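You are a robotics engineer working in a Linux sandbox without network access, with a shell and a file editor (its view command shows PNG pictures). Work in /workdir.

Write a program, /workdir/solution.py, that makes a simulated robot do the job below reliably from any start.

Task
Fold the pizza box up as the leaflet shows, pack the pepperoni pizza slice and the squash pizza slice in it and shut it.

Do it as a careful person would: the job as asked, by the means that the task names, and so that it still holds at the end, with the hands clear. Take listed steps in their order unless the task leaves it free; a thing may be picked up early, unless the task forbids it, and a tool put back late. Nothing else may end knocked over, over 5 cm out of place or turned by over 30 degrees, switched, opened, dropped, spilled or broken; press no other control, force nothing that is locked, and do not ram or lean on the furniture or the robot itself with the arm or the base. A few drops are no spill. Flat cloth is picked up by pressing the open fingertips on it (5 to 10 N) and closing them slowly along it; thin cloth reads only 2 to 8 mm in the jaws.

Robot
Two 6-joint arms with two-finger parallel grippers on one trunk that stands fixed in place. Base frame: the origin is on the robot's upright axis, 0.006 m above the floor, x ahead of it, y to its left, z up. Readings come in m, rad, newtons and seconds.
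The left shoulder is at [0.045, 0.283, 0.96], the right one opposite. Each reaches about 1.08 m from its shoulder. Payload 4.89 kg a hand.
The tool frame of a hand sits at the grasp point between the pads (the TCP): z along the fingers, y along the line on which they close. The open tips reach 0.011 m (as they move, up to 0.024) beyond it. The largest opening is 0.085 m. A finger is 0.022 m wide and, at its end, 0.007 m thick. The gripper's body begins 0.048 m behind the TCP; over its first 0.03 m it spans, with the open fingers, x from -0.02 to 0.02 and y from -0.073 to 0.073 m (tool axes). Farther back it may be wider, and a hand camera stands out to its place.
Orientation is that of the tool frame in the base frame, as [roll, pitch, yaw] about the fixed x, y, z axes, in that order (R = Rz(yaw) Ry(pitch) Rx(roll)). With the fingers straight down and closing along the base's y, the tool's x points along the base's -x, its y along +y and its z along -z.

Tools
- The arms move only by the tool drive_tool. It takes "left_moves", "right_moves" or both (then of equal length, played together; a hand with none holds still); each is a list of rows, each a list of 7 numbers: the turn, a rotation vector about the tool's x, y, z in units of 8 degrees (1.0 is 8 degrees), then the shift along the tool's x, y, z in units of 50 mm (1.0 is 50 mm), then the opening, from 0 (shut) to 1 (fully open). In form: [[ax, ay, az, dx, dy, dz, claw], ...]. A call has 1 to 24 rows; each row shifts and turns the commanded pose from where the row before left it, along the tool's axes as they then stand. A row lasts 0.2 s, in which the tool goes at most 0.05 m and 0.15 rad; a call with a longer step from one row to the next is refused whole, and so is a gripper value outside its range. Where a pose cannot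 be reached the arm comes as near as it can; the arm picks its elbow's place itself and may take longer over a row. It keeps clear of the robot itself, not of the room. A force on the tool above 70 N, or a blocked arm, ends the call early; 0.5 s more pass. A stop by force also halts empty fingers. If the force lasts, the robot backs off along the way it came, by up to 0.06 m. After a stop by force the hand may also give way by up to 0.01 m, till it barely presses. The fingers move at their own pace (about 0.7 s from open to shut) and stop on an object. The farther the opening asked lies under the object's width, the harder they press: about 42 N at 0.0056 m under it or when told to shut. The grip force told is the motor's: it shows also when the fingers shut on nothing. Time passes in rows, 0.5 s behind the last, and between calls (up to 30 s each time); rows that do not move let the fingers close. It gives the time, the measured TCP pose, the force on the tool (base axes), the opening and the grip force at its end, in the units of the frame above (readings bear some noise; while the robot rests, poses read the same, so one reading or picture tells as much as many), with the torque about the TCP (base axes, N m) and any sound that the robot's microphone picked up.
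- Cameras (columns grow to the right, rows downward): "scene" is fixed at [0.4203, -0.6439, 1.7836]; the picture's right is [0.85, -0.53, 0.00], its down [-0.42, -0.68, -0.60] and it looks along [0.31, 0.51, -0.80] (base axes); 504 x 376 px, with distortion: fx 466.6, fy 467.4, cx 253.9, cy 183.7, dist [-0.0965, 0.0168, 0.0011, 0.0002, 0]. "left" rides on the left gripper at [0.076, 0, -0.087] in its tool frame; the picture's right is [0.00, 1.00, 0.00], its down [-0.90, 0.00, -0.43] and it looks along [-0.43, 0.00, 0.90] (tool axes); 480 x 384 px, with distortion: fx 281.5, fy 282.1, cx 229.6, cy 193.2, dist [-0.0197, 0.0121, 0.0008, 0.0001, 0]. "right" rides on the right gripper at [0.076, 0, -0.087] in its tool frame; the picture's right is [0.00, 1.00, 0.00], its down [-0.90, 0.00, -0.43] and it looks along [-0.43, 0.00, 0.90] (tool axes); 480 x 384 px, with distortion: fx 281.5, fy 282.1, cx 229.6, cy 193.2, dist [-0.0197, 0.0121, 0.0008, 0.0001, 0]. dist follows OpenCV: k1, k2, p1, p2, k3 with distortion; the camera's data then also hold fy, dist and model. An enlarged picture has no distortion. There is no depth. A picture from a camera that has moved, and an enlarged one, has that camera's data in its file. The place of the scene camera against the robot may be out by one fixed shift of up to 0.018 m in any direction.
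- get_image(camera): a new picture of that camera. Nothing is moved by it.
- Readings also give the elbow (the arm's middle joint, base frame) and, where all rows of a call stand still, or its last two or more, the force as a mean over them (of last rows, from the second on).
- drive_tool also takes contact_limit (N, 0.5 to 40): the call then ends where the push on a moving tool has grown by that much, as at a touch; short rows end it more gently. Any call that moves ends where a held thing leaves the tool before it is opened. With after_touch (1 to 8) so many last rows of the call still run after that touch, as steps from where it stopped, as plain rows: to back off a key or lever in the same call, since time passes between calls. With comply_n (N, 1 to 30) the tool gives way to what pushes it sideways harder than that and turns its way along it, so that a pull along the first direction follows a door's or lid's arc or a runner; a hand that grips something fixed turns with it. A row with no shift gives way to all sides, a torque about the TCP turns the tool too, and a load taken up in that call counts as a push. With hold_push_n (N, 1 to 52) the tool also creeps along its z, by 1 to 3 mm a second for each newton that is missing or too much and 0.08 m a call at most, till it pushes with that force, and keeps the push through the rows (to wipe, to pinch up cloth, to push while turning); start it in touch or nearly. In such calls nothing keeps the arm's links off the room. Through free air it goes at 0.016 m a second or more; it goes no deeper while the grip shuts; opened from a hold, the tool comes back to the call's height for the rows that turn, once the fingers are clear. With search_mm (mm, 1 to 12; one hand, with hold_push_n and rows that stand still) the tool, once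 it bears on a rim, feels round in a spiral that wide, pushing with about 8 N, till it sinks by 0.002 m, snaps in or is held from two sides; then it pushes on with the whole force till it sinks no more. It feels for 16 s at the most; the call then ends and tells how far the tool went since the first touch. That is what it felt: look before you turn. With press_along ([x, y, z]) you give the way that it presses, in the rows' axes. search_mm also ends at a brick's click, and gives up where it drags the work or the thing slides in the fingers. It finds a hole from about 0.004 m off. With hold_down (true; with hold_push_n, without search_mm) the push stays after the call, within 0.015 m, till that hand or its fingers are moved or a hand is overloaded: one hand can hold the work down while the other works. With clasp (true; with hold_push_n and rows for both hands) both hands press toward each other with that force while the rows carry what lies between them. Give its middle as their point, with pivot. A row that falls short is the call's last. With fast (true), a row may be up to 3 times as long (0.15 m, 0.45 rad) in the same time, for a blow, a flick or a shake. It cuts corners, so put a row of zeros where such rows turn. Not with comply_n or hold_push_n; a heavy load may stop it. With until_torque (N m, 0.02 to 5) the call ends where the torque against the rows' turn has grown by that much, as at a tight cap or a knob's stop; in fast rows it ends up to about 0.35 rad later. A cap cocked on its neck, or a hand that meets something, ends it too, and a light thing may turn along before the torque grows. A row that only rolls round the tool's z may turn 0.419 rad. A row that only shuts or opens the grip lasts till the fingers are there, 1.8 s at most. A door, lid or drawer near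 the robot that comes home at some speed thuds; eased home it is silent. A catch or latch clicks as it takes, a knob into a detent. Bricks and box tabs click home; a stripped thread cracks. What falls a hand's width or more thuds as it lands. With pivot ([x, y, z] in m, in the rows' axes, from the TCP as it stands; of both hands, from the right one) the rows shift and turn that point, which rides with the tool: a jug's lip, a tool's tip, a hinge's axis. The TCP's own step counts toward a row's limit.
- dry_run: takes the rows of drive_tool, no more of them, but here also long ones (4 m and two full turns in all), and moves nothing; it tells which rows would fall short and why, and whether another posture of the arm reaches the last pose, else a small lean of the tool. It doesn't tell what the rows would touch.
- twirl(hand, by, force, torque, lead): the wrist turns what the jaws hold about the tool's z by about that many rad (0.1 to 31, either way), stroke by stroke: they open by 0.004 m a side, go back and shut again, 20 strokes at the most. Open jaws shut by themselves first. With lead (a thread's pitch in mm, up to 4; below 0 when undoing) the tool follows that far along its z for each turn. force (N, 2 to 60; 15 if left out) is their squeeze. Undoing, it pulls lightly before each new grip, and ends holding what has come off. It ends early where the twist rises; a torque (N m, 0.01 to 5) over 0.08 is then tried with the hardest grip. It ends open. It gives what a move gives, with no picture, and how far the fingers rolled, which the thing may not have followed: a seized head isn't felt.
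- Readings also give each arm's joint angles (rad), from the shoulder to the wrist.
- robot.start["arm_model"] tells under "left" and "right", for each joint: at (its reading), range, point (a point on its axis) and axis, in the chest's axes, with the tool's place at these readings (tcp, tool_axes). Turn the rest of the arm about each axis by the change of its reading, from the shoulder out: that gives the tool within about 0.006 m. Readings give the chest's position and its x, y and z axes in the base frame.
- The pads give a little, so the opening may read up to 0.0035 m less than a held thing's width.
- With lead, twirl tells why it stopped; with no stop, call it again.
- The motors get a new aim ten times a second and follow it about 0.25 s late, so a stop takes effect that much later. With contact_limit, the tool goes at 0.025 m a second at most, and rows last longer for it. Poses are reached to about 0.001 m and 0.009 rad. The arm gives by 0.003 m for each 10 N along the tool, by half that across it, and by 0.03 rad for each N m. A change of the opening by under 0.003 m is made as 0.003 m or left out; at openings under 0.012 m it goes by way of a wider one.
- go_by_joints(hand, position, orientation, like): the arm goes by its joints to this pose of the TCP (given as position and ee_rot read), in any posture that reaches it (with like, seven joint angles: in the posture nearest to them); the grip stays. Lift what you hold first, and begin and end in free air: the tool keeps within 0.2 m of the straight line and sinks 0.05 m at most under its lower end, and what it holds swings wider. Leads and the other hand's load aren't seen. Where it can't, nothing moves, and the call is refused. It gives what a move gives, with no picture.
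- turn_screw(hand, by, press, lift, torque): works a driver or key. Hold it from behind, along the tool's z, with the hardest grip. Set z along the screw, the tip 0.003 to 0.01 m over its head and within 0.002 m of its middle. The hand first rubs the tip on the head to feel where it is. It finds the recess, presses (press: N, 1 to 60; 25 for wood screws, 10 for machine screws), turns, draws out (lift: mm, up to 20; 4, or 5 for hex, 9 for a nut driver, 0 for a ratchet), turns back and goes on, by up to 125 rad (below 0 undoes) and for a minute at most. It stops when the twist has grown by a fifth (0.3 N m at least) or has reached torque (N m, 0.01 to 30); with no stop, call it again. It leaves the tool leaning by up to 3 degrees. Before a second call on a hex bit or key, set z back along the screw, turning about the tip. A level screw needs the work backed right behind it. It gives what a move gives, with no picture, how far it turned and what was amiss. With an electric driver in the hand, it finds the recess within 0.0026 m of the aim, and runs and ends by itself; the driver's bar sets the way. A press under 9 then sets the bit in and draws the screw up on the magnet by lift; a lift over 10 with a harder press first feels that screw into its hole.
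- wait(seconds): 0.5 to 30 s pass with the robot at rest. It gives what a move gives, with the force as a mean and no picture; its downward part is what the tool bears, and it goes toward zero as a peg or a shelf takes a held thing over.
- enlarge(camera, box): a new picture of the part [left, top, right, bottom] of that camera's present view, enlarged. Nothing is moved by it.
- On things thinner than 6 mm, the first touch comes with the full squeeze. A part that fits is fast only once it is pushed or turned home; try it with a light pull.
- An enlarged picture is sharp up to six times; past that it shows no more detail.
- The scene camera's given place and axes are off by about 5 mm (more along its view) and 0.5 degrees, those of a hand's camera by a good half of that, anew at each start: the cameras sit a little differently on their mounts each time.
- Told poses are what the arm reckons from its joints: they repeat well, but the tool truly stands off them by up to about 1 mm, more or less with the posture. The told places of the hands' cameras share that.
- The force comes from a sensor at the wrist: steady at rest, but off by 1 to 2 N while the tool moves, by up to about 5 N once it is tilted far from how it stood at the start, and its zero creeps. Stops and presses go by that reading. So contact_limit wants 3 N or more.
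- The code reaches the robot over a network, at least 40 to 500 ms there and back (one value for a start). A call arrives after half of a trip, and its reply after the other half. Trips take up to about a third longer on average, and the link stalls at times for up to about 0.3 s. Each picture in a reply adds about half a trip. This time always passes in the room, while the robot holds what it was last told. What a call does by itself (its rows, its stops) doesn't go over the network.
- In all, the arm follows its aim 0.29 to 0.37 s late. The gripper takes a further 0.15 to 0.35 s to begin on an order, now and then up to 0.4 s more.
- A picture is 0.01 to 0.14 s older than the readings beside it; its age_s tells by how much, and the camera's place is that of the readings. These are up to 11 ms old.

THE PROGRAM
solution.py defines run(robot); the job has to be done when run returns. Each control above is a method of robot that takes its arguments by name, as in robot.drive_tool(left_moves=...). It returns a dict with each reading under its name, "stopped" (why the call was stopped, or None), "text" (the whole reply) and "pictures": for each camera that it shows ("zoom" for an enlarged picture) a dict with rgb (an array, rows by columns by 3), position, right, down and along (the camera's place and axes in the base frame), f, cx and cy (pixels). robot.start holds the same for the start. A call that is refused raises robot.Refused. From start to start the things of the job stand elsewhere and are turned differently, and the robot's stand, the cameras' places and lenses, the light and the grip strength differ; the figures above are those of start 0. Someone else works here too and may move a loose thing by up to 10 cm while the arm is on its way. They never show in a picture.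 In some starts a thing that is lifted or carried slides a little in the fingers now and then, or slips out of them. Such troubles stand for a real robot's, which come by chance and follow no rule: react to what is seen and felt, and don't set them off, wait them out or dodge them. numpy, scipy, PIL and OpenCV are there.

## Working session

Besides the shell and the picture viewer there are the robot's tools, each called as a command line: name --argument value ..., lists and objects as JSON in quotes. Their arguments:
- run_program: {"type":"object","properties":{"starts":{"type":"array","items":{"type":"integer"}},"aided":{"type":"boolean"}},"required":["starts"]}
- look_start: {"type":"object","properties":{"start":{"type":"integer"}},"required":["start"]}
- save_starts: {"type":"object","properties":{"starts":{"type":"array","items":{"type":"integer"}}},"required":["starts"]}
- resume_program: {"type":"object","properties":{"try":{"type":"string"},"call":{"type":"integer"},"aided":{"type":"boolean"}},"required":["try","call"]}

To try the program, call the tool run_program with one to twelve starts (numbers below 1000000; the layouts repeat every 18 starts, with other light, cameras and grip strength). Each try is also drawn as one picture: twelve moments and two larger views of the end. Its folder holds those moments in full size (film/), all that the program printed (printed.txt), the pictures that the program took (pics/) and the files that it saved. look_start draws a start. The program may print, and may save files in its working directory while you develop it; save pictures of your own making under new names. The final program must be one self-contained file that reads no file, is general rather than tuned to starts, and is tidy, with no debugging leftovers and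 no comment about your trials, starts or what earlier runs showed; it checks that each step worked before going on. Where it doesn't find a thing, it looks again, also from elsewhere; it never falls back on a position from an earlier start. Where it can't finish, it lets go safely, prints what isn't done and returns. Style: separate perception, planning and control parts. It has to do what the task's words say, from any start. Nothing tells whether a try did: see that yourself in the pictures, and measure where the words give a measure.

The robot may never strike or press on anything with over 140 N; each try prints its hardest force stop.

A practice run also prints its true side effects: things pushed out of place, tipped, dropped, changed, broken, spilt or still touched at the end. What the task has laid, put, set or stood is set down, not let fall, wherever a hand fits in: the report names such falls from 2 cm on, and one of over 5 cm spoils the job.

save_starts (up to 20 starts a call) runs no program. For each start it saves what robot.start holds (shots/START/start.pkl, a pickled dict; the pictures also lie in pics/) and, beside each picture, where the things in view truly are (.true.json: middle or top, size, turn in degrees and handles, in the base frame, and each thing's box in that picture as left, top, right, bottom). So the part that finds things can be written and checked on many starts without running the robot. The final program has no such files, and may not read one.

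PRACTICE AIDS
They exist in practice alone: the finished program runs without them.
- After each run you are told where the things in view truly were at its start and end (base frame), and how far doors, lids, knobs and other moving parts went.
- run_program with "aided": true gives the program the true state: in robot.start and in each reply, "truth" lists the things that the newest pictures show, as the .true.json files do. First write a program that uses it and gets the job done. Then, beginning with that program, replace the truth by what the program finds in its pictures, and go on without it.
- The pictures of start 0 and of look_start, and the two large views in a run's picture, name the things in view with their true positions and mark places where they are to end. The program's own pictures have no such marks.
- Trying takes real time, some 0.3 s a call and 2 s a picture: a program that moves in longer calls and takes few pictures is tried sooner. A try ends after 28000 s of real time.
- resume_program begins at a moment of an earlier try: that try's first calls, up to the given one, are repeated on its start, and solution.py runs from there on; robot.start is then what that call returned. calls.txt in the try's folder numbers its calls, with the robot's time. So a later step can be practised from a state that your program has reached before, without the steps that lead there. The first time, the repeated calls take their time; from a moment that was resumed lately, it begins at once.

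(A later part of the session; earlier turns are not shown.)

```bash
cd /workdir && cat src/3_planning.py src/4_control.py
```

```text
# ======================================================================== planning
# Poses and paths, mostly in the frame of the box. The FRONT hand is the one on the front
# wall's side, the BACK hand the one on the lid's side.

EDGE_X = -35.0  # where the table's edge runs under the box while it is folded
SLANT = 36.0  # how far fingers lean toward the robot to get under an overhanging flap
NOOK = {FRONT: vec(84.5, -156, 0), BACK: vec(75.5, 322, 0)}
SHOULDER = {"left": vec(60, 420, 960), "right": vec(60, -420, 960)}  # on the arm's first axis
PLUMB = tool(-Z, -X)


def wrist(hand, pose):
    """How far out from the shoulder and how far above it the wrist stands, in the plane of the arm."""
    x, y, z = pose.p - 242 * pose.R[:, 2] - SHOULDER[hand]
    return np.sqrt(max(x * x + y * y - 134 ** 2, 0)), z


def in_reach(hand, pose):
    """Whether the arm gets there with a little to spare."""
    out, up = wrist(hand, pose)
    return np.hypot(out - 97, up) < 805


def steepened(hand, pose):
    """Slanted fingers, set as much more upright as keeps the wrist off the shoulder."""
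    while wrist(hand, pose)[0] < 270 and pose.R[0, 2] > 0:
        pose = pose._replace(R=rot(Y, 1) @ pose.R)
    return pose


def homeward(hand, point):
    return unit((SHOULDER[hand] - point) * (1, 1, 0))


def drawn_in(hand, pose):
    """A pose in free air, brought as much nearer to the shoulder as the arm needs."""
    home = homeward(hand, pose.p)
    while not in_reach(hand, shifted(pose, -25 * home)):
        pose = shifted(pose, 10 * home)
    return pose


def upright(end, lean=0.0, slant=0.0):
    """Fingers down, camera to the hand's own end; the wrist leans that way and slants toward the robot."""
    return rot(Y, -slant) @ rot(X, -end * lean) @ tool(-Z, end * Y)


def overview(y, height=280.0):
    return Pose(vec(-8, y, height), PLUMB, 0.0)


def parked(end):
    return Pose(vec(-70, 80 + end * 300, 260), PLUMB, 0.0)


# ---- sliding the blank

def work_place(box, edge):
    """Along the table's edge, as near to where the blank lies as the reach of both arms allows."""
    along = max(edge.local(box.origin)[1], 0.8 * (edge.origin[0] - 700))
    return Place(edge.point((-EDGE_X, along, 0)), edge.yaw, box.handed)


def end_errors(box, goal):
    """How far each end of the blank has yet to go, away from the robot."""
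    return {end: -goal.local(box.point(NOOK[end] * Y))[0] for end in (FRONT, BACK)}


def pushing_sides(errors):
    """From which side each end is pushed; a push at one end swings the other one back a little."""
    return {end: FAR if errors[end] + 0.2 * errors[-end] < 0 else NEAR for end in errors}


def pusher(side, end, clear=0.0):
    """A fingertip on the table, in the nook beside the inner wall or beside the lid's flap."""
    spot = NOOK[end] * (side, 1, 1) + vec(side * clear, end * clear, -CARD)
    return tip_on(spot, rot(Y, -30 if side == FAR else 5) @ PLUMB)


# ---- folding

def rocking_path(x, y, R, slope):
    """A fingertip stays just over a spot of the card while that rises to a slope about the back crease."""
    arm = y - WALL_Y
    return [tip_on(vec(x, WALL_Y + arm * cos(a), 18 + arm * sin(a)), R) for a in np.arange(0, 1.3 * slope + 1, 8)]


def on_long_flap(hinge, length, angle, R):
    """Shut fingers bearing on the outside of a side or wing that stands at this angle."""
    out = np.sign(hinge[0]) * X
    along, normal = out * cos(angle) + Z * sin(angle), out * sin(angle) - Z * cos(angle)
    shaft = unit(-R[:, 2] * (1, 0, 1))
    edge = hinge + length * along + CARD / 2 * normal
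    if shaft @ normal > 0:
        centre = edge - 10 * along + TIP_RADIUS * normal
    else:
        centre = edge - 10 * shaft + TIP_RADIUS * (out * shaft[2] - Z * (shaft @ out))
    if hinge[0] > 0:
        centre[2] = max(centre[2], TIP_RADIUS + 3)
    return Pose(centre + PAD_HALF * abs(R[:, 0] @ shaft) * shaft - TIP_RADIUS * R[:, 2], R, 0.0)


def long_flap_path(hinge, length, angles):
    """A near flap is met from below, with the fingers slanted; they come upright on the way."""
    under = np.interp(angles, (45, 100), (hinge[0] < 0, 0))
    return [on_long_flap(hinge, length, a, upright(BACK, 20 * (1 - u), 10 * (hinge[0] < 0) + (SLANT - 10) * u))
            for a, u in zip(angles, under)]


def tilt_path(hinge, length, angles, end):
    """Fingers under the near edge swing the whole blank up about a far crease."""
    near = hinge * (-1, 1, 1)
    return [shifted(on_long_flap(near, length, a, upright(end, 0, SLANT + 4)), hinge - near) for a in angles]


def on_end_panel(end, *links, start=WALL_Y):
    """The outside of the last of a chain of panels, given as (length, angle of the crease before it)."""
    point, total = vec(0, end * start, 0), 0.0
    for length, angle in links:
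        total += angle
        point = point + length * vec(0, end * cos(total), sin(total))
    return point + CARD / 2 * vec(0, end * sin(total), -cos(total))


def under_rim(end, rim):
    """Slanted fingers on whose back the near rim of a panel rests."""
    R = upright(end, 0, SLANT)
    tip = rim + 30 * R[:, 2] - TIP_RADIUS * vec(cos(SLANT), 0, sin(SLANT)) + end * 8 * Y
    return Pose(tip - TIP * R[:, 2], R, 0.0)


def way_under(pose):
    """Fingers come in along their own length, a little clear of the rim, and take on their slant."""
    beside, steeper = shifted(pose, -10 * X), rot(Y, 20) @ pose.R
    return [Pose(beside.p - 31 * pose.R[:, 2] - TIP * steeper[:, 2], steeper, 0.0), beside]


def over_rim(end, spot):
    """Slanted fingers whose tips bear on a panel that has passed the upright."""
    R = upright(end, 0, SLANT)
    return Pose(spot + vec(0, end * PAD_HALF, 3) - TIP * R[:, 2], R, 0.0)


def end_flap_path(hinge_y, half_width, radius, angles):
    """Swings an end wall or the lid's flap by its overhanging rim."""
    end = np.sign(hinge_y)
    rims = [on_end_panel(end, (radius, a), start=abs(hinge_y)) - half_width * X for a in angles]
    return [under_rim(end, rim) if a < 90 else over_rim(end, rim + 16 * X) for a, rim in zip(angles, rims)]


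def ear_path(side, end, angles):
    """The outer finger swings an ear; the inner one holds the end wall flat while the ear crosses its rim."""
    gap, path = 55.0, []
    for a in angles:
        along, normal = vec(-side * sin(a), end * cos(a), 0), vec(side * cos(a), end * sin(a), 0)
        hinge = vec(side * (SIDE_X + 2), end * EAR_Y, np.interp(a, (-45, -20, 20, 45), (22, 0, 0, 22)))
        finger = hinge + 36 * along + (abs(normal) @ vec(6, PAD_HALF, 0) + CARD / 2) * normal
        path.append(Pose(finger + vec(-side * (gap / 2 + 6), 0, tip_reach(gap)), upright(end), gap))
    return path


def astride(tip, lean, gap=None):
    """Jaws across the front of the box, placed by the inner fingertip; unless told, the outer one backs the wall."""
    R = rot(X, lean) @ PLUMB
    gap = (tip[1] + WALL_Y + 3.5) / cos(lean) if gap is None else gap
    return Pose(tip - R @ vec(0, gap / 2, tip_reach(gap)), R, gap)


def on_inner_wall(wall, top, inner, along):
    return on_end_panel(FRONT, (WALL_H, wall), (WALL_TOP, top), (along, inner))


def push_over_path():
    """The inner finger stands the front wall up and lays the inner wall over the ears."""
    stages = (38, 0, 0, 25), (55, 0, 0, 33), (70, 1, 1, 35), (88, 4, 2, 33), (90, 20, 12, 33), (90, 45, 12, 35)
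    tips = [on_inner_wall(*stage) - 6 * Y for stage in stages] + [on_inner_wall(90, 70, 14, 35)]
    return [astride(tip, 35, 56) for tip in tips]


def roll_in_path():
    """The jaws close and come upright as they swing the inner wall down, till its tabs meet the base."""
    stages = (15, 35, 33), (30, 35, 30), (45, 36, 25), (58, 38, 18), (66, 41, 8)
    return [astride(on_inner_wall(90, 90, inner, along), lean) for inner, along, lean in stages]


def on_front_wall(height, gap, inward=0.0):
    """Upright jaws over the finished front wall, with their tips at this height."""
    return Pose(vec(0, -EAR_Y + inward, height + TIP), PLUMB, gap)


# ---- shutting

def on_lid(slope, along):
    return on_end_panel(BACK, (WALL_H, 90), (along, 90 - slope))


def lid_path():
    """From behind, fingers lift the lid by its end, slide down it, and lower it till its flap is over the front wall."""
    lifting = [(0, 216, a) for a in np.linspace(6, 72, 8)] + [(0, 185, 80), (0, 125, 88)]
    lowering = [(WALL_H, 72, a) for a in np.linspace(100, 158, 5)]
    crosswise, R = Place((0, 0, 0), 90), upright(BACK, 0, -50)
    return [crosswise.pose(on_long_flap(vec(WALL_Y, 0, z), length, a, R)) for z, length, a in lifting + lowering]


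def astride_flap(slope, lean, gap):
    """One finger on the lid by its front edge, the other before the flap."""
    return astride(on_lid(slope, LID_L - 13), lean, gap)


def against_end_wall(end, clear):
    """Shut fingers, leaning far out, that prop an end wall from without."""
    R = rot(X, -end * 50) @ PLUMB
    return Pose(vec(0, end * (WALL_Y + CARD / 2 + 4 + clear), 34) - TIP * R[:, 2], R, 0.0)


# ---- slices, in the base frame

PACKER = "right"
BERTHS = {"pepperoni": (35, 4), "squash": (-33, 4)}
OVER_BERTH = 36.0  # the height at which a carried slice is looked at before it is set down
SLICE_GRIP = 47.7  # the opening at which the soft slice is held with about 2 N
CLOSING = SLICE_GRIP + 3.3 * vec(3, 2, 1, 0)  # the jaws shut in short steps, for their speed alone would dent it


def jaws_across(way, spot, gap, leans):
    """Fingertips just over a spot, leaning along a way as little as the arm's reach asks for; None if out of reach."""
    camera, back = (way * np.sign(way @ toward) for toward in (vec(-1, -0.4, 0), homeward(PACKER, spot)))
    for lean in leans:
        R = tool(-Z * cos(lean) - back * sin(lean), camera)
        pose = Pose(spot + (4 + PAD_HALF * 0.7 * sin(lean)) * Z - tip_reach(gap) * R[:, 2], R, gap)
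        if in_reach(PACKER, shifted(pose, 50 * Z)):
            return pose
    return None


def slice_grasp(place):
    """Open jaws across the middle of a slice; None if it is out of reach."""
    pose = jaws_across(place.axes[:, 0], place.origin, SLICE_GRIP, (0, 7, 14, 20))
    return pose and pose._replace(gap=78.0)


def shove_path(place, axis, distance):
    """Two fingertips push a slice along one of its own axes; None if they cannot get behind it."""
    way = place.axes[:, axis] * np.sign(distance)
    behind = place.origin - (SLICE_SIZE[axis] / 2 + PAD_HALF + 20) * way + 2 * Z
    start = jaws_across(way, behind, SLICE_SIZE[1 - axis] / 2 - 5, range(0, 65, 5))
    travel = abs(distance) + 20
    return start and [shifted(start, along * way + up * Z)
                      for along, up in ((0, 45), (0, 0), (travel, 2), (travel - 5, 55))]


def rake_path(place):
    """Draws a slice that lies too far off toward the robot."""
    home = homeward(PACKER, place.origin) @ place.axes
    axis = int(abs(home[1]) > 0.5)
    return shove_path(place, axis, 85 * np.sign(home[axis]))


def parting_paths(place, other):
    """Where the other slice leaves no room for a finger, pushes the two past each other lengthwise."""
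    fingers = [(x, y, 0) for x in (-14, 14) for y in (-56, -39, 39, 56)]
    if not (abs(other.local(place.point(fingers))[:, :2]) < np.divide(SLICE_SIZE, 2)).all(1).any():
        return []
    ahead = place.local(other.origin)[0]
    apart = place.axes[:, 0] * np.copysign(max(88 - abs(ahead), 20) / 2, ahead)
    return [shove_path(place, 0, -apart @ place.axes[:, 0]), shove_path(other, 0, apart @ other.axes[:, 0])]


def slice_view(place):
    return drawn_in(PACKER, Pose(place.origin + 170 * Z, tool(-Z, homeward(PACKER, place.origin)), MAX_GAP))


def carry_path(grasp, place, box, berth):
    """Low over the table, up over the nearest wall and a little down into the box; also where the slice then is."""
    x, y, z = box.local(place.origin)
    low, high = 35, WALL_H + 16
    if max(abs(x), abs(y)) < 175:
        way = [(x, y, high, 0)]
    elif y < -175:
        way = [(x, y, low, 0), (60, -178, low, 1), (60, -172, high, 1)]
    else:
        way = [(x, y, low, 0), (170, y, low, 0), (165, 60, low, 1), (155, 40, high, 1)]
    spin = wrap(box.yaw - 90 - heading(grasp.R[:, 0]))
    places = [Place(box.point(point), place.yaw + turned * spin)
              for *point, turned in [(x, y, z + 8, 0), *way, (*berth, high, 1), (*berth, OVER_BERTH, 1)]]
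    return [there.pose(place.local_pose(grasp)) for there in places], places[-1]


def in_box(place, box):
    return max(abs(box.local(place.origin))) < SIDE_X


def in_berth(place, box, berth):
    """Whether a slice leaves room for the other one and for the lid's flap and wings."""
    x, y = box.local(place.origin)[:2] - berth
    return abs(x) < 9 and -10 < y < 22 and abs(wrap(place.yaw - box.yaw - 90, 180)) < 9

# ======================================================================== control

HANDS = ("left", "right")


class Trouble(Exception):
    """A step did not work."""


class Arms:
    """Moves the hands along paths of poses in the base frame and keeps their readings."""

    def __init__(self, robot):
        self.robot, self.reading, self.clicks = robot, robot.start, 0
        self.aim = {hand: self.measured(hand) for hand in HANDS}
        self.pressing = set()

    def measured(self, hand):
        r = self.reading
        return Pose(1000 * np.array(r[hand + "_position"]),
                    Rotation.from_euler("xyz", r[hand + "_ee_rot"]).as_matrix(),
                    min(1000 * r[hand + "_opening"], MAX_GAP))

    def force(self, hand):
        return np.array(self.reading[hand + "_contact_force"])

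    def grip(self, hand):
        return self.reading[hand + "_grasp_force"]

    def picture(self, hand):
        return self.robot.get_image(camera=hand)["pictures"][hand]

    def resync(self, hands):
        for hand in hands:
            self.aim[hand] = self.measured(hand)._replace(gap=self.aim[hand].gap)

    def wait(self, seconds):
        self.reading = self.robot.wait(seconds=seconds)

    def subdivide(self, paths, step):
        """Cuts paths with equally many poses into steps that are short enough for one row."""
        steps, last = [], self.aim
        for poses in zip(*paths.values()):
            goal = dict(zip(paths, poses))
            turn = {h: Rotation.from_matrix(last[h].R.T @ goal[h].R).as_rotvec() for h in paths}
            count = int(max(max(np.linalg.norm(goal[h].p - last[h].p) / step,
                                np.linalg.norm(turn[h]) / 0.14) for h in paths)) + 1
            for t in np.arange(1, count + 1) / count:
                steps.append({h: Pose(last[h].p + t * (goal[h].p - last[h].p),
                                      last[h].R @ Rotation.from_rotvec(t * turn[h]).as_matrix(),
                                      goal[h].gap) for h in paths})
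            last = goal
        return steps

    @staticmethod
    def row(a, b):
        turn = Rotation.from_matrix(a.R.T @ b.R).as_rotvec(degrees=True) / 8
        return [float(v) for v in (*turn, *(a.R.T @ (b.p - a.p) / 50), np.clip(b.gap / MAX_GAP, 0, 1))]

    def drive(self, paths, step=45.0, **options):
        """Follows the paths. Returns True where a touch that was asked for ended the move."""
        for hand in self.pressing & set(paths):
            self.let_up(hand)
        steps = self.subdivide(paths, step)
        while steps:
            batch, steps = steps[:24], steps[24:]
            rows = {hand + "_moves": [self.row(a[hand], b[hand]) for a, b in zip([self.aim] + batch, batch)]
                    for hand in paths}
            try:
                self.reading = self.robot.drive_tool(**rows, **options)
            except self.robot.Refused as refusal:
                raise Trouble(f"a move was refused ({refusal})") from refusal
            self.clicks += self.reading["text"].count("click")
            self.aim = {**self.aim, **batch[-1]}
            stopped = self.reading["stopped"]
            if stopped:
                self.resync(self.aim)
                if "left the tool" in stopped:
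                    miss = [sum(np.linalg.norm(s[h].p - self.aim[h].p) for h in paths) for s in batch]
                    steps = batch[int(np.argmin(miss)):] + steps
                elif "as was asked" in stopped:
                    return True
                else:
                    raise Trouble(stopped)
            elif "out of reach" in self.reading["text"]:
                self.resync([h for h in paths if h + " hand out of reach" in self.reading["text"]])
                if any(np.linalg.norm(self.aim[h].p - batch[-1][h].p) > 3 for h in paths):
                    raise Trouble("a pose is out of reach")
        return False

    def press(self, hand, force, way=-Z, seconds=1.0):
        """A hand that nearly touches bears down, and keeps doing so till it is moved."""
        along = self.aim[hand].R.T @ unit(way)
        self.drive({hand: [self.aim[hand]] * round(5 * seconds)},
                   hold_push_n=force, hold_down=True, press_along=[float(v) for v in along])
        self.resync([hand])
        self.pressing.add(hand)

    def let_up(self, hand):
        """Ends a press. The robot's aim lies deeper than the hand, so it is read anew in free air."""
        self.pressing.discard(hand)
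        self.drive({hand: [shifted(self.aim[hand], z * Z) for z in (6, 12, 20, 32, 32)]})
        self.resync([hand])
```

```bash
cd /workdir && cat src/5_job.py
```

```text
# ======================================================================== the job

SET_TIME = 4.0  # seconds for which a fold is held, so that the crease takes
TRIES, ATTEMPTS = 3, 5  # of a single move, and of a whole step


class Job:
    """The steps. Each one looks before it acts and checks its result, so that it can be tried again."""

    def __init__(self, robot):
        self.arms = Arms(robot)
        self.cameras = {hand: Camera() for hand in HANDS}
        self.box = self.edge = None
        self.folds = dict.fromkeys(PANELS, 0.0)

    # ---- moves in the frame of the box

    def hand(self, end):
        return "left" if end * self.box.handed > 0 else "right"

    def at(self, end):
        return self.box.local_pose(self.arms.aim[self.hand(end)])

    def truly_at(self, end):
        return self.box.local_pose(self.arms.measured(self.hand(end)))

    def go(self, end, *poses, **options):
        hand = self.hand(end)
        return self.arms.drive({hand: [steepened(hand, self.box.pose(p)) for p in poses]}, **options)

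    def hop(self, end, goal):
        """The way to a pose over the top of the box."""
        height = max(100, 55 + max(slab.outline[:, 2].max() for slab in box_shape({**self.folds, "base": 0})))
        return [shifted(p, max(0.0, height - p.p[2]) * Z) for p in (self.at(end), goal)] + [goal]

    def fly(self, end, pose):
        """Goes to a pose high in the air, or as near to it as the arm reaches."""
        pose, now = self.box.local_pose(drawn_in(self.hand(end), self.box.pose(pose))), self.at(end)
        if np.linalg.norm(pose.p - now.p) > 20 or not np.allclose(pose.R, now.R, atol=0.1) or pose.gap != now.gap:
            self.go(end, *self.hop(end, pose))

    def park(self, end):
        self.fly(end, parked(end))

    def rock_onto(self, panel):
        bend = self.folds["base"] + self.folds["back wall"]
        self.folds.update({"base": bend, "back wall": bend, panel: 0.0})

    def hold(self, end, x, y, R, force=18.0):
        """Pins the card to the table with shut fingers. Where that is the raised lid, the base rocks up."""
        hand, spot, lid = self.hand(end), tip_on(vec(x, y, CARD / 2), R), y > WALL_Y
        if self.arms.force(hand)[2] > force / 2 and np.linalg.norm(self.at(end).p - spot.p) < 15:
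            return
        self.park(-end)
        *path, top = rocking_path(x, y, R, lid * self.folds["back wall"])
        self.go(end, *self.hop(end, top), *path[::-1], *[shifted(spot, z * Z) for z in (9, 5, 2)])
        self.arms.press(hand, force, vec(-0.2, 0, -1))
        self.rock_onto("back wall" if lid else "base")
        if self.arms.force(hand)[2] < force / 2 or abs(self.at(end).p[2] - spot.p[2]) > 8:
            raise Trouble("the finger does not pin the card")

    def release_lid(self, end):
        """The finger rises with the lid, so that the base comes down gently."""
        p, R, _ = self.at(end)
        self.rock_onto("base")
        self.go(end, *rocking_path(*(p + TIP * R[:, 2])[:2], R, self.folds["back wall"])[1:], step=14)

    def sink(self, end, goal):
        """Makes up for the give of the arm, till the fingers truly are as low as the goal."""
        for depth in np.arange(2, 17, 2):
            self.go(end, *[shifted(goal, -depth * Z)] * 3)
            if self.truly_at(end).p[2] < goal.p[2] + 0.5:
                break

    def swing_by_rim(self, end, path):
        outside, beside = way_under(path[0])
        self.go(end, *self.hop(end, outside))
        self.go(end, beside, *path, step=14)

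    def withdraw(self):
        """Sets a held slice down, lets go and draws both hands out, the one that pins the card last."""
        if self.arms.aim[PACKER].gap == SLICE_GRIP and self.arms.grip(PACKER) > 0.6:
            self.arms.drive({PACKER: [shifted(self.arms.aim[PACKER], -80 * Z)]}, step=2, contact_limit=3)
        for hand in sorted(HANDS, key=lambda h: h in self.arms.pressing):
            pose = self.arms.measured(hand)
            if pose.gap > 3 and self.arms.grip(hand) > 0.6:
                pose = pose._replace(gap=min(pose.gap + 11, MAX_GAP))
                self.arms.drive({hand: [pose] * 3})
            if self.box and pose.p[2] < self.box.origin[2] + 200:
                out = shifted(pose, -70 * pose.R[:, 2])
                self.arms.drive({hand: [steepened(hand, shifted(out, z * Z)) for z in (0, 60)]}, step=15)
        self.rock_onto("base")
        if self.box:
            for end in sorted((FRONT, BACK), key=lambda e: -self.at(e).p[2]):
                self.park(end)

    # ---- looking

    def view(self, hand):
        other = HANDS[hand == "left"]
        return View(self.arms.picture(hand), self.cameras[hand], self.arms.measured(hand), self.arms.measured(other))

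    def look(self, end, y, *creases):
        """Finds the box anew from above, with the angles of these creases."""
        for pose in (overview(y), overview(80, 360), overview(80 + end * 120, 400)):
            self.fly(end, pose)
            seen = track_box(self.view(self.hand(end)), self.box, self.folds, creases)
            if seen:
                self.box, self.folds = seen
                return
            if self.hand(-end) not in self.arms.pressing:
                self.park(-end)
        raise Trouble("the box is not to be seen")

    def survey(self):
        """Finds the blank, the table's height and edge, and how the cameras sit on the hands."""
        for x, y, z in ((640, 0, 1120), (700, 100, 1180), (700, -100, 1180)):
            self.arms.drive({"left": [Pose(vec(x, y + 160, z), PLUMB, 0.0)] * 3,
                             "right": [Pose(vec(x, y - 220, z), PLUMB, 0.0)] * 3})
            views = [self.view(hand) for hand in HANDS]
            self.box = find_blank(views)
            if self.box:
                break
        else:
            raise Trouble("the blank is not to be seen")
        views = []
        for end in (BACK, FRONT):
            self.park(-end)
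            for pose in (Pose(vec(0, 80 + end * 200, 200), upright(end), 0.0), overview(80 + end * 100, 380),
                         overview(80 + end * 20)):
                self.fly(end, pose)
                views.append(self.view(self.hand(end)))
        if min(box_share(view, self.box, self.folds) for view in views) < 0.4:
            raise Trouble("the blank has been moved")
        self.go(FRONT, Pose(vec(-30, -50, TIP + 22), PLUMB, 0.0))
        self.arms.press(self.hand(FRONT), 8, seconds=4)
        self.box = touched = calibrate(views, self.box.moved(dz=self.truly_at(FRONT).p[2] - TIP - 1))
        self.look(FRONT, 40)
        if np.linalg.norm(self.box.origin - touched.origin) > 15:
            raise Trouble("the blank has been moved")

    def find_edge(self):
        for back in (70, 130, 10):
            self.fly(FRONT, self.box.local_pose(Pose(self.box.origin + vec(-back, 0, 330), PLUMB, 0.0)))
            edge = find_table_edge(self.view(self.hand(FRONT)), self.box)
            if edge:
                break
        else:
            raise Trouble("the table's edge is not to be seen")
        from_above = Pose(vec(90, edge.local(self.box.origin)[1] - 60, 300), PLUMB, 0.0)
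        self.fly(FRONT, self.box.local_pose(edge.pose(from_above)))
        self.edge = find_table_edge(self.view(self.hand(FRONT)), self.box) or edge

    # ---- sliding

    def push(self, goal, wary):
        """Fingertips gliding on the table push the blank by its two ends; if wary, only where it is still there."""
        def both(poses, **options):
            self.arms.drive({self.hand(end): poses(sides[end], end) for end in sides}, **options)

        start, sides = self.box, pushing_sides(end_errors(self.box, goal))
        shift, turn = goal.origin - start.origin, goal.yaw - start.yaw
        way = [start.moved(t * shift[0], t * shift[1], t * turn) for t in np.linspace(0, 1, 5)]
        both(lambda side, end: [start.pose(p) for p in self.hop(end, shifted(pusher(side, end, 12), 30 * Z))])
        if wary and min(box_share(self.view(hand), start, self.folds) for hand in HANDS) < 0.4:
            return
        both(lambda side, end: [start.pose(shifted(pusher(side, end, 12), z * Z)) for z in (6, 2, 0, 0)]
             + [place.pose(pusher(side, end)) for place in way], step=10)
        both(lambda side, end: [goal.pose(shifted(pusher(side, end, 6), z * Z)) for z in (1, 50)])
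        self.box = goal

    def slide_to_edge(self):
        self.find_edge()
        self.look(FRONT, 40)
        goal, wary = work_place(self.box, self.edge), True
        for _ in range(8):
            if max(map(abs, end_errors(self.box, goal).values())) < 7 and abs(goal.local(self.box.origin)[1]) < 20:
                return
            before = self.box
            self.push(goal, wary)
            self.park(BACK)
            self.look(FRONT, 40)
            wary = np.linalg.norm(self.box.origin - before.origin) > 10
        raise Trouble("the blank does not come to the table's edge")

    # ---- folding

    def start_far_flap(self, presser, hinge, lift_y, width):
        """Pins a far flap to the table and tilts the blank, so that the flap stands up a little afterward."""
        R = rot(X, -presser * 15) @ rot(Z, presser * 25) @ tool(-Z, X)
        self.hold(presser, hinge[0] + 24, hinge[1], R, 20.0)
        up = tilt_path(vec(hinge[0], lift_y, 0), 2 * hinge[0] + width, np.linspace(-3, 60, 9), -presser)
        self.swing_by_rim(-presser, up)
        self.arms.wait(SET_TIME)
        self.go(-presser, *(way_under(up[0]) + up)[::-1], step=30)

    def fold_long_flap(self, name, y, width, least):
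        """Folds a side or a wing nearly flat, till it stays at the least angle."""
        hinge = vec(PANELS[name].hinge[0], y, 0)
        side, ears = np.sign(hinge[0]), [ear for ear in PANELS if PANELS[ear].parent == name]
        self.hold(FRONT, 0, y - 35, upright(FRONT, 35))
        self.look(BACK, y + 75)
        for _ in range(TRIES):
            start = self.folds[name] + (8 if side == FAR and self.folds[name] < 45 else -8)
            path = long_flap_path(hinge, width, np.linspace(start, 160, 13))
            if side == NEAR:
                self.swing_by_rim(BACK, path)
            else:
                self.go(BACK, *self.hop(BACK, shifted(path[0], 20 * X)))
                self.go(BACK, *path, step=14)
            self.sink(BACK, shifted(path[-1], vec(side * 2, 0, -3)))
            self.arms.wait(SET_TIME)
            self.go(BACK, *long_flap_path(hinge, width, np.linspace(145, 75, 5)), step=20)
            self.folds.update({name: 95}, **dict.fromkeys(ears, -35))
            self.look(BACK, y + 75, name, *ears)
            if self.folds[name] >= least:
                return
            if self.folds[name] < 65:
                self.folds.update(dict.fromkeys([name, *ears], 0.0))
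                break
        raise Trouble(f"the {name} does not stay up")

    def fold_side(self, side):
        if side == FAR and self.folds[SIDE[FAR]] < 65:
            self.start_far_flap(FRONT, vec(SIDE_X, 0, 0), 30, SIDE_H)
            self.folds.update({SIDE[FAR]: 21, "back wall": 3, "lid": -1.3})
        self.fold_long_flap(SIDE[side], 20, SIDE_H, 86)

    def fold_ears(self, end):
        self.hold(-end, 0, -end * 20, upright(-end, 35))
        self.look(end, end * 95)
        for more in (0, 6, 12, None):
            due = [side for side in (FAR, NEAR) if self.folds[EAR[side, end]] < 70]
            if not due:
                return
            if more is None:
                raise Trouble("an ear does not stay in")
            for side in due:
                stop = (160 if end == BACK else 147) + more
                path = ear_path(side, end, np.linspace(-65, stop, 16))
                self.go(end, *self.hop(end, path[0]))
                self.go(end, *path, step=16)
                self.arms.wait(SET_TIME)
                self.go(end, *ear_path(side, end, np.linspace(stop - 20, 75, 4)))
                self.folds[EAR[side, end]] = 88
            self.look(end, end * 95, *SIDE.values(), EAR[NEAR, end], EAR[FAR, end])

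    def raise_end_wall(self, end, name, half_width, radius):
        path = end_flap_path(end * WALL_Y, half_width, radius, np.linspace(-8, 86, 8))
        self.swing_by_rim(end, path)
        self.folds[name] = 45
        self.arms.wait(SET_TIME)
        self.go(end, *path[:2:-1], shifted(path[3], -45 * X))

    def straighten_sides(self):
        for side in (NEAR, FAR):
            a, b = (Pose(vec(side * x, -55, 32 + TIP), upright(FRONT, 15), 0.0) for x in (130, 97))
            self.go(FRONT, *self.hop(FRONT, a))
            self.go(FRONT, b, b, b, a, step=12)

    def roll_over(self):
        path = push_over_path()
        self.go(FRONT, *self.hop(FRONT, shifted(path[0], -35 * Y)))
        if self.go(FRONT, *path, step=8, contact_limit=16):
            raise Trouble("the fingers catch on the front wall")
        for pose in roll_in_path():
            self.go(FRONT, pose, pose)

    def pinch_wall(self):
        """Squeezes the doubled wall shut; the jaws draw upward meanwhile, which helps the tabs over the base."""
        for _ in range(TRIES):
            self.go(FRONT, *[on_front_wall(4, 14, 5)] * 4)
            for height in range(4, 22, 3):
                self.go(FRONT, *[on_front_wall(height, 0, 1)] * 4)
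                if 7 < self.truly_at(FRONT).gap < 11.5:
                    self.go(FRONT, *[on_front_wall(height, 30)] * 4, on_front_wall(70, 30))
                    return
            self.go(FRONT, *[on_front_wall(19, 32, 8)] * 4, on_front_wall(4, 32, 8), step=6)
        raise Trouble("the inner wall does not come down")

    def seat_tabs(self):
        """Presses on top of the doubled wall till both tabs have clicked into their slots."""
        for x in (0, 45, -25):
            self.go(FRONT, *[shifted(on_front_wall(z, 0), x * X) for z in (70, 70, 70, 58, 53)])
            self.arms.press(self.hand(FRONT), 32, seconds=1.4)
            if self.arms.clicks >= 2:
                return
        raise Trouble("the tabs do not click into their slots")

    def fold_front_wall(self):
        self.hold(BACK, 0, 20, upright(BACK, 35))
        self.look(FRONT, -95, "front wall")
        if self.folds["front wall"] < 35:
            self.raise_end_wall(FRONT, "front wall", 84, 62)
        self.straighten_sides()
        if min(self.folds["front wall"], self.folds["inner wall"]) < 80:
            self.roll_over()
            self.pinch_wall()
        self.folds.update(dict.fromkeys(("front wall", "wall top", "inner wall", *SIDE.values()), 90))
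        self.seat_tabs()
        self.park(FRONT)
        self.look(BACK, 60, "front wall")
        if self.folds["front wall"] < 80:
            raise Trouble("the front wall springs open")

    def raise_lid(self):
        """Stands the back wall up with the lid on it; they sink back to a slope afterward."""
        self.hold(FRONT, 0, -10, upright(FRONT, 20))
        self.raise_end_wall(BACK, "back wall", WING_X + WING_H, 110)
        self.park(BACK)
        self.look(FRONT, 60, "back wall")
        if self.folds["back wall"] < 20:
            raise Trouble("the back wall does not stay up")

    def fold_wing(self, side):
        if side == FAR and self.folds[WING[FAR]] < 65:
            self.start_far_flap(BACK, vec(WING_X, 255, 0), 205, WING_H)
            self.release_lid(BACK)
            self.folds[WING[FAR]] = 21
        self.fold_long_flap(WING[side], 240, WING_H, 88)
        self.release_lid(FRONT)

    def fold_flap(self):
        self.hold(FRONT, 0, 255, upright(FRONT, 35), 22)
        self.look(BACK, 365)
        for stop in (140, 150, 160):
            path = end_flap_path(FLAP_Y, 68, 28, np.linspace(-15, stop, 11))
            self.swing_by_rim(BACK, path)
            self.arms.wait(SET_TIME)
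            self.go(BACK, path[-3], shifted(path[-3], 30 * Y))
            self.folds["flap"] = 76
            self.look(BACK, 365, "flap")
            if self.folds["flap"] > 62:
                return self.release_lid(FRONT)
        raise Trouble("the lid's flap does not stay up")

    # ---- packing

    def spot(self, pose=None):
        """The slices that are seen from a pose, on the table, on the board or in the box."""
        if pose:
            self.arms.drive({PACKER: [pose] * 2})
        view = self.view(PACKER)
        return {kind: place for kind in BERTHS if (place := find_slice(view, kind, self.box.origin[2] + 5, 7))}

    def locate(self, kind):
        for x, y in ((740, -350), (680, -120), (680, -560), (850, -200), (850, -500), (620, 80)):
            slices = self.spot(drawn_in(PACKER, Pose(vec(x, y, self.box.origin[2] + 330), PLUMB, MAX_GAP)))
            if kind in slices:
                self.fly(-self.box.handed, self.box.local_pose(slice_view(slices[kind])))
                slices = self.spot()
            if kind in slices:
                return slices[kind]
        raise Trouble(f"the {kind} slice is not to be seen")

    def shove(self, path):
        self.arms.drive({PACKER: [drawn_in(PACKER, shifted(path[0], 25 * Z))] * 3 + path[:1]})
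        self.arms.drive({PACKER: path[1:]}, step=10)

    def reach_for(self, kind):
        """Brings the open jaws over a slice, following it for as long as it is found elsewhere."""
        place = None
        for _ in range(10):
            place = place or self.locate(kind)
            grasp = slice_grasp(place)
            if grasp is None:
                shoves = [rake_path(place)]
            else:
                others = self.spot(shifted(grasp, 60 * Z))
                before, place = place, others.pop(kind, None)
                if not (place and np.linalg.norm(place.origin - before.origin) < 15 and slice_grasp(place)):
                    continue
                shoves = [path for other in others.values() for path in parting_paths(place, other)]
                if not shoves or in_box(place, self.box):
                    return place
            if not any(shoves):
                break
            for path in filter(None, shoves):
                self.shove(path)
            place = None
        raise Trouble(f"the {kind} slice cannot be reached")

    def take(self, kind):
        """Feels for what the slice lies on and grips it gently just above that."""
        place = self.reach_for(kind)
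        grasp = slice_grasp(place)
        if in_box(place, self.box):
            place.origin[2] = self.box.origin[2] + CARD / 2
            grasp = slice_grasp(place)._replace(gap=62.0)
            self.arms.drive({PACKER: [shifted(grasp, 60 * Z)] * 2})
        else:
            self.arms.drive({PACKER: [shifted(grasp, 20 * Z)] * 2})
            if not self.arms.drive({PACKER: [shifted(grasp, -25 * Z)]}, step=2, contact_limit=3.5):
                raise Trouble("the fingers feel nothing under the slice")
            felt = self.arms.measured(PACKER).p[2] - tip_on(place.origin, grasp.R, grasp.gap).p[2]
            if felt > 9:
                raise Trouble("a finger came down on something")
            place, grasp = place.moved(dz=felt), shifted(grasp, felt * Z)
        self.arms.drive({PACKER: [grasp] * 2}, step=8)
        view = self.view(PACKER)
        seen = find_slice(view, kind, place.origin[2])
        if not seen or np.linalg.norm(seen.origin - place.origin) > 12:
            raise Trouble(f"the {kind} slice is not between the fingers")
        for gap in CLOSING:
            self.arms.drive({PACKER: [grasp._replace(gap=gap)]})
        return place, topping(view, place)

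    def carry(self, kind, place, pattern):
        end = -self.box.handed
        path, goal = carry_path(self.arms.aim[PACKER], place, self.box, BERTHS[kind])
        self.arms.drive({PACKER: path[:1]}, step=4)
        self.arms.drive({PACKER: path[1:]}, step=22)
        held = find_held(self.view(PACKER), pattern, goal)
        if held is None or self.arms.grip(PACKER) < 0.6:
            raise Trouble(f"the {kind} slice has slipped from the fingers")
        over = self.box.local_pose(shifted(path[-1], goal.origin - held.origin))
        self.go(end, over, shifted(over, (1 - OVER_BERTH) * Z), step=5)
        self.go(end, *[self.at(end)._replace(gap=CLOSING[0])] * 3)
        self.go(end, shifted(self.at(end), 60 * Z), step=15)

    def packed(self, kind):
        self.look(-self.box.handed, 0, "back wall")
        place = find_slice(self.view(PACKER), kind, self.box.origin[2] + CARD / 2)
        return place is not None and in_berth(place, self.box, BERTHS[kind])

    def pack(self, kind):
        self.park(self.box.handed)
        if not self.packed(kind):
            self.carry(kind, *self.take(kind))
            if not self.packed(kind):
                raise Trouble(f"the {kind} slice does not lie in its place")

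    # ---- shutting

    def lower_lid(self):
        """One hand props the front wall while the other brings the lid down; then the first takes the lid over."""
        self.go(FRONT, *self.hop(FRONT, against_end_wall(FRONT, 25)), against_end_wall(FRONT, 6),
                against_end_wall(FRONT, 0))
        path = lid_path()
        self.go(BACK, *self.hop(BACK, shifted(path[0], 40 * Y)))
        self.go(BACK, *path, step=14)
        self.folds.update({"back wall": 90, "lid": 68})
        clear = against_end_wall(FRONT, 40)
        self.go(FRONT, clear, shifted(clear, 110 * Z), shifted(astride_flap(19, 22, 34), 45 * Z))
        self.go(FRONT, astride_flap(19, 22, 34), step=12)
        self.go(BACK, shifted(self.at(BACK), 40 * Z))

    def tuck_flap(self):
        """One hand props the back wall while the other bends the flap in and guides it down behind the front wall."""
        self.go(BACK, *self.hop(BACK, against_end_wall(BACK, 30)))
        self.go(BACK, against_end_wall(BACK, 0), step=8)
        for stage in ((19, 35, 26), (19, 48, 19), (14, 48, 19), (8, 48, 19), (4, 22, 19), (0, 0, 19)):
            self.go(FRONT, *[astride_flap(*stage)] * 2, step=6)
        self.go(BACK, against_end_wall(BACK, 30), step=15)
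        self.folds.update({"lid": 90, "flap": 90})

    def lid_slope(self):
        self.park(BACK)
        self.look(FRONT, 0, "back wall", "lid")
        return 180 - self.folds["back wall"] - self.folds["lid"]

    def shut(self):
        if self.lid_slope() > 10:
            self.lower_lid()
            self.tuck_flap()
        self.go(FRONT, *[on_front_wall(z, 0, 5) for z in (85, 85, 70, 58, 53)])
        self.arms.press(self.hand(FRONT), 12)
        if self.lid_slope() > 3:
            raise Trouble("the lid does not stay down")

    def push_back(self):
        """Pushes the box fully onto the table."""
        a, b = (Pose(vec(x, 0, 15 + TIP), PLUMB, MAX_GAP) for x in (-125, -25))
        self.go(FRONT, *self.hop(FRONT, a))
        self.go(FRONT, b, shifted(b, -15 * X), step=8)
        self.box = Place(self.box.point(74 * X), self.box.yaw, self.box.handed)
        self.lid_slope()

    def steps(self):
        return [
            ("find the blank", self.survey),
            ("slide the blank to the table's edge", self.slide_to_edge),
            *[(f"fold up the {SIDE[side]}", partial(self.fold_side, side)) for side in (FAR, NEAR)],
            ("fold in the back ears", partial(self.fold_ears, BACK)),
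            ("fold in the front ears", partial(self.fold_ears, FRONT)),
            ("roll the front wall over the ears", self.fold_front_wall),
            ("raise the back wall and the lid", self.raise_lid),
            *[(f"fold up the {WING[side]}", partial(self.fold_wing, side)) for side in (FAR, NEAR)],
            ("fold up the lid's flap", self.fold_flap),
            *[(f"pack the {kind} slice", partial(self.pack, kind)) for kind in BERTHS],
            ("shut the lid", self.shut),
            ("push the box back onto the table", self.push_back),
        ]

    def attempt(self, step):
        """Tries a step a few times. Returns None once it has worked, else the last trouble."""
        trouble = None
        for _ in range(ATTEMPTS):
            try:
                if trouble and self.edge:
                    self.look(FRONT, 60)
                return step()
            except Trouble as caught:
                trouble = caught
            with suppress(Trouble):
                self.withdraw()
        return trouble


def run(robot):
    job = Job(robot)
    steps = job.steps()
    for number, (_, step) in enumerate(steps):
        trouble = job.attempt(step)
        if trouble:
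            print(f"Gave up because {trouble}. Not done: " + "; ".join(name for name, _ in steps[number:]) + ".")
            return
    print("The box is folded, packed and shut.")
```

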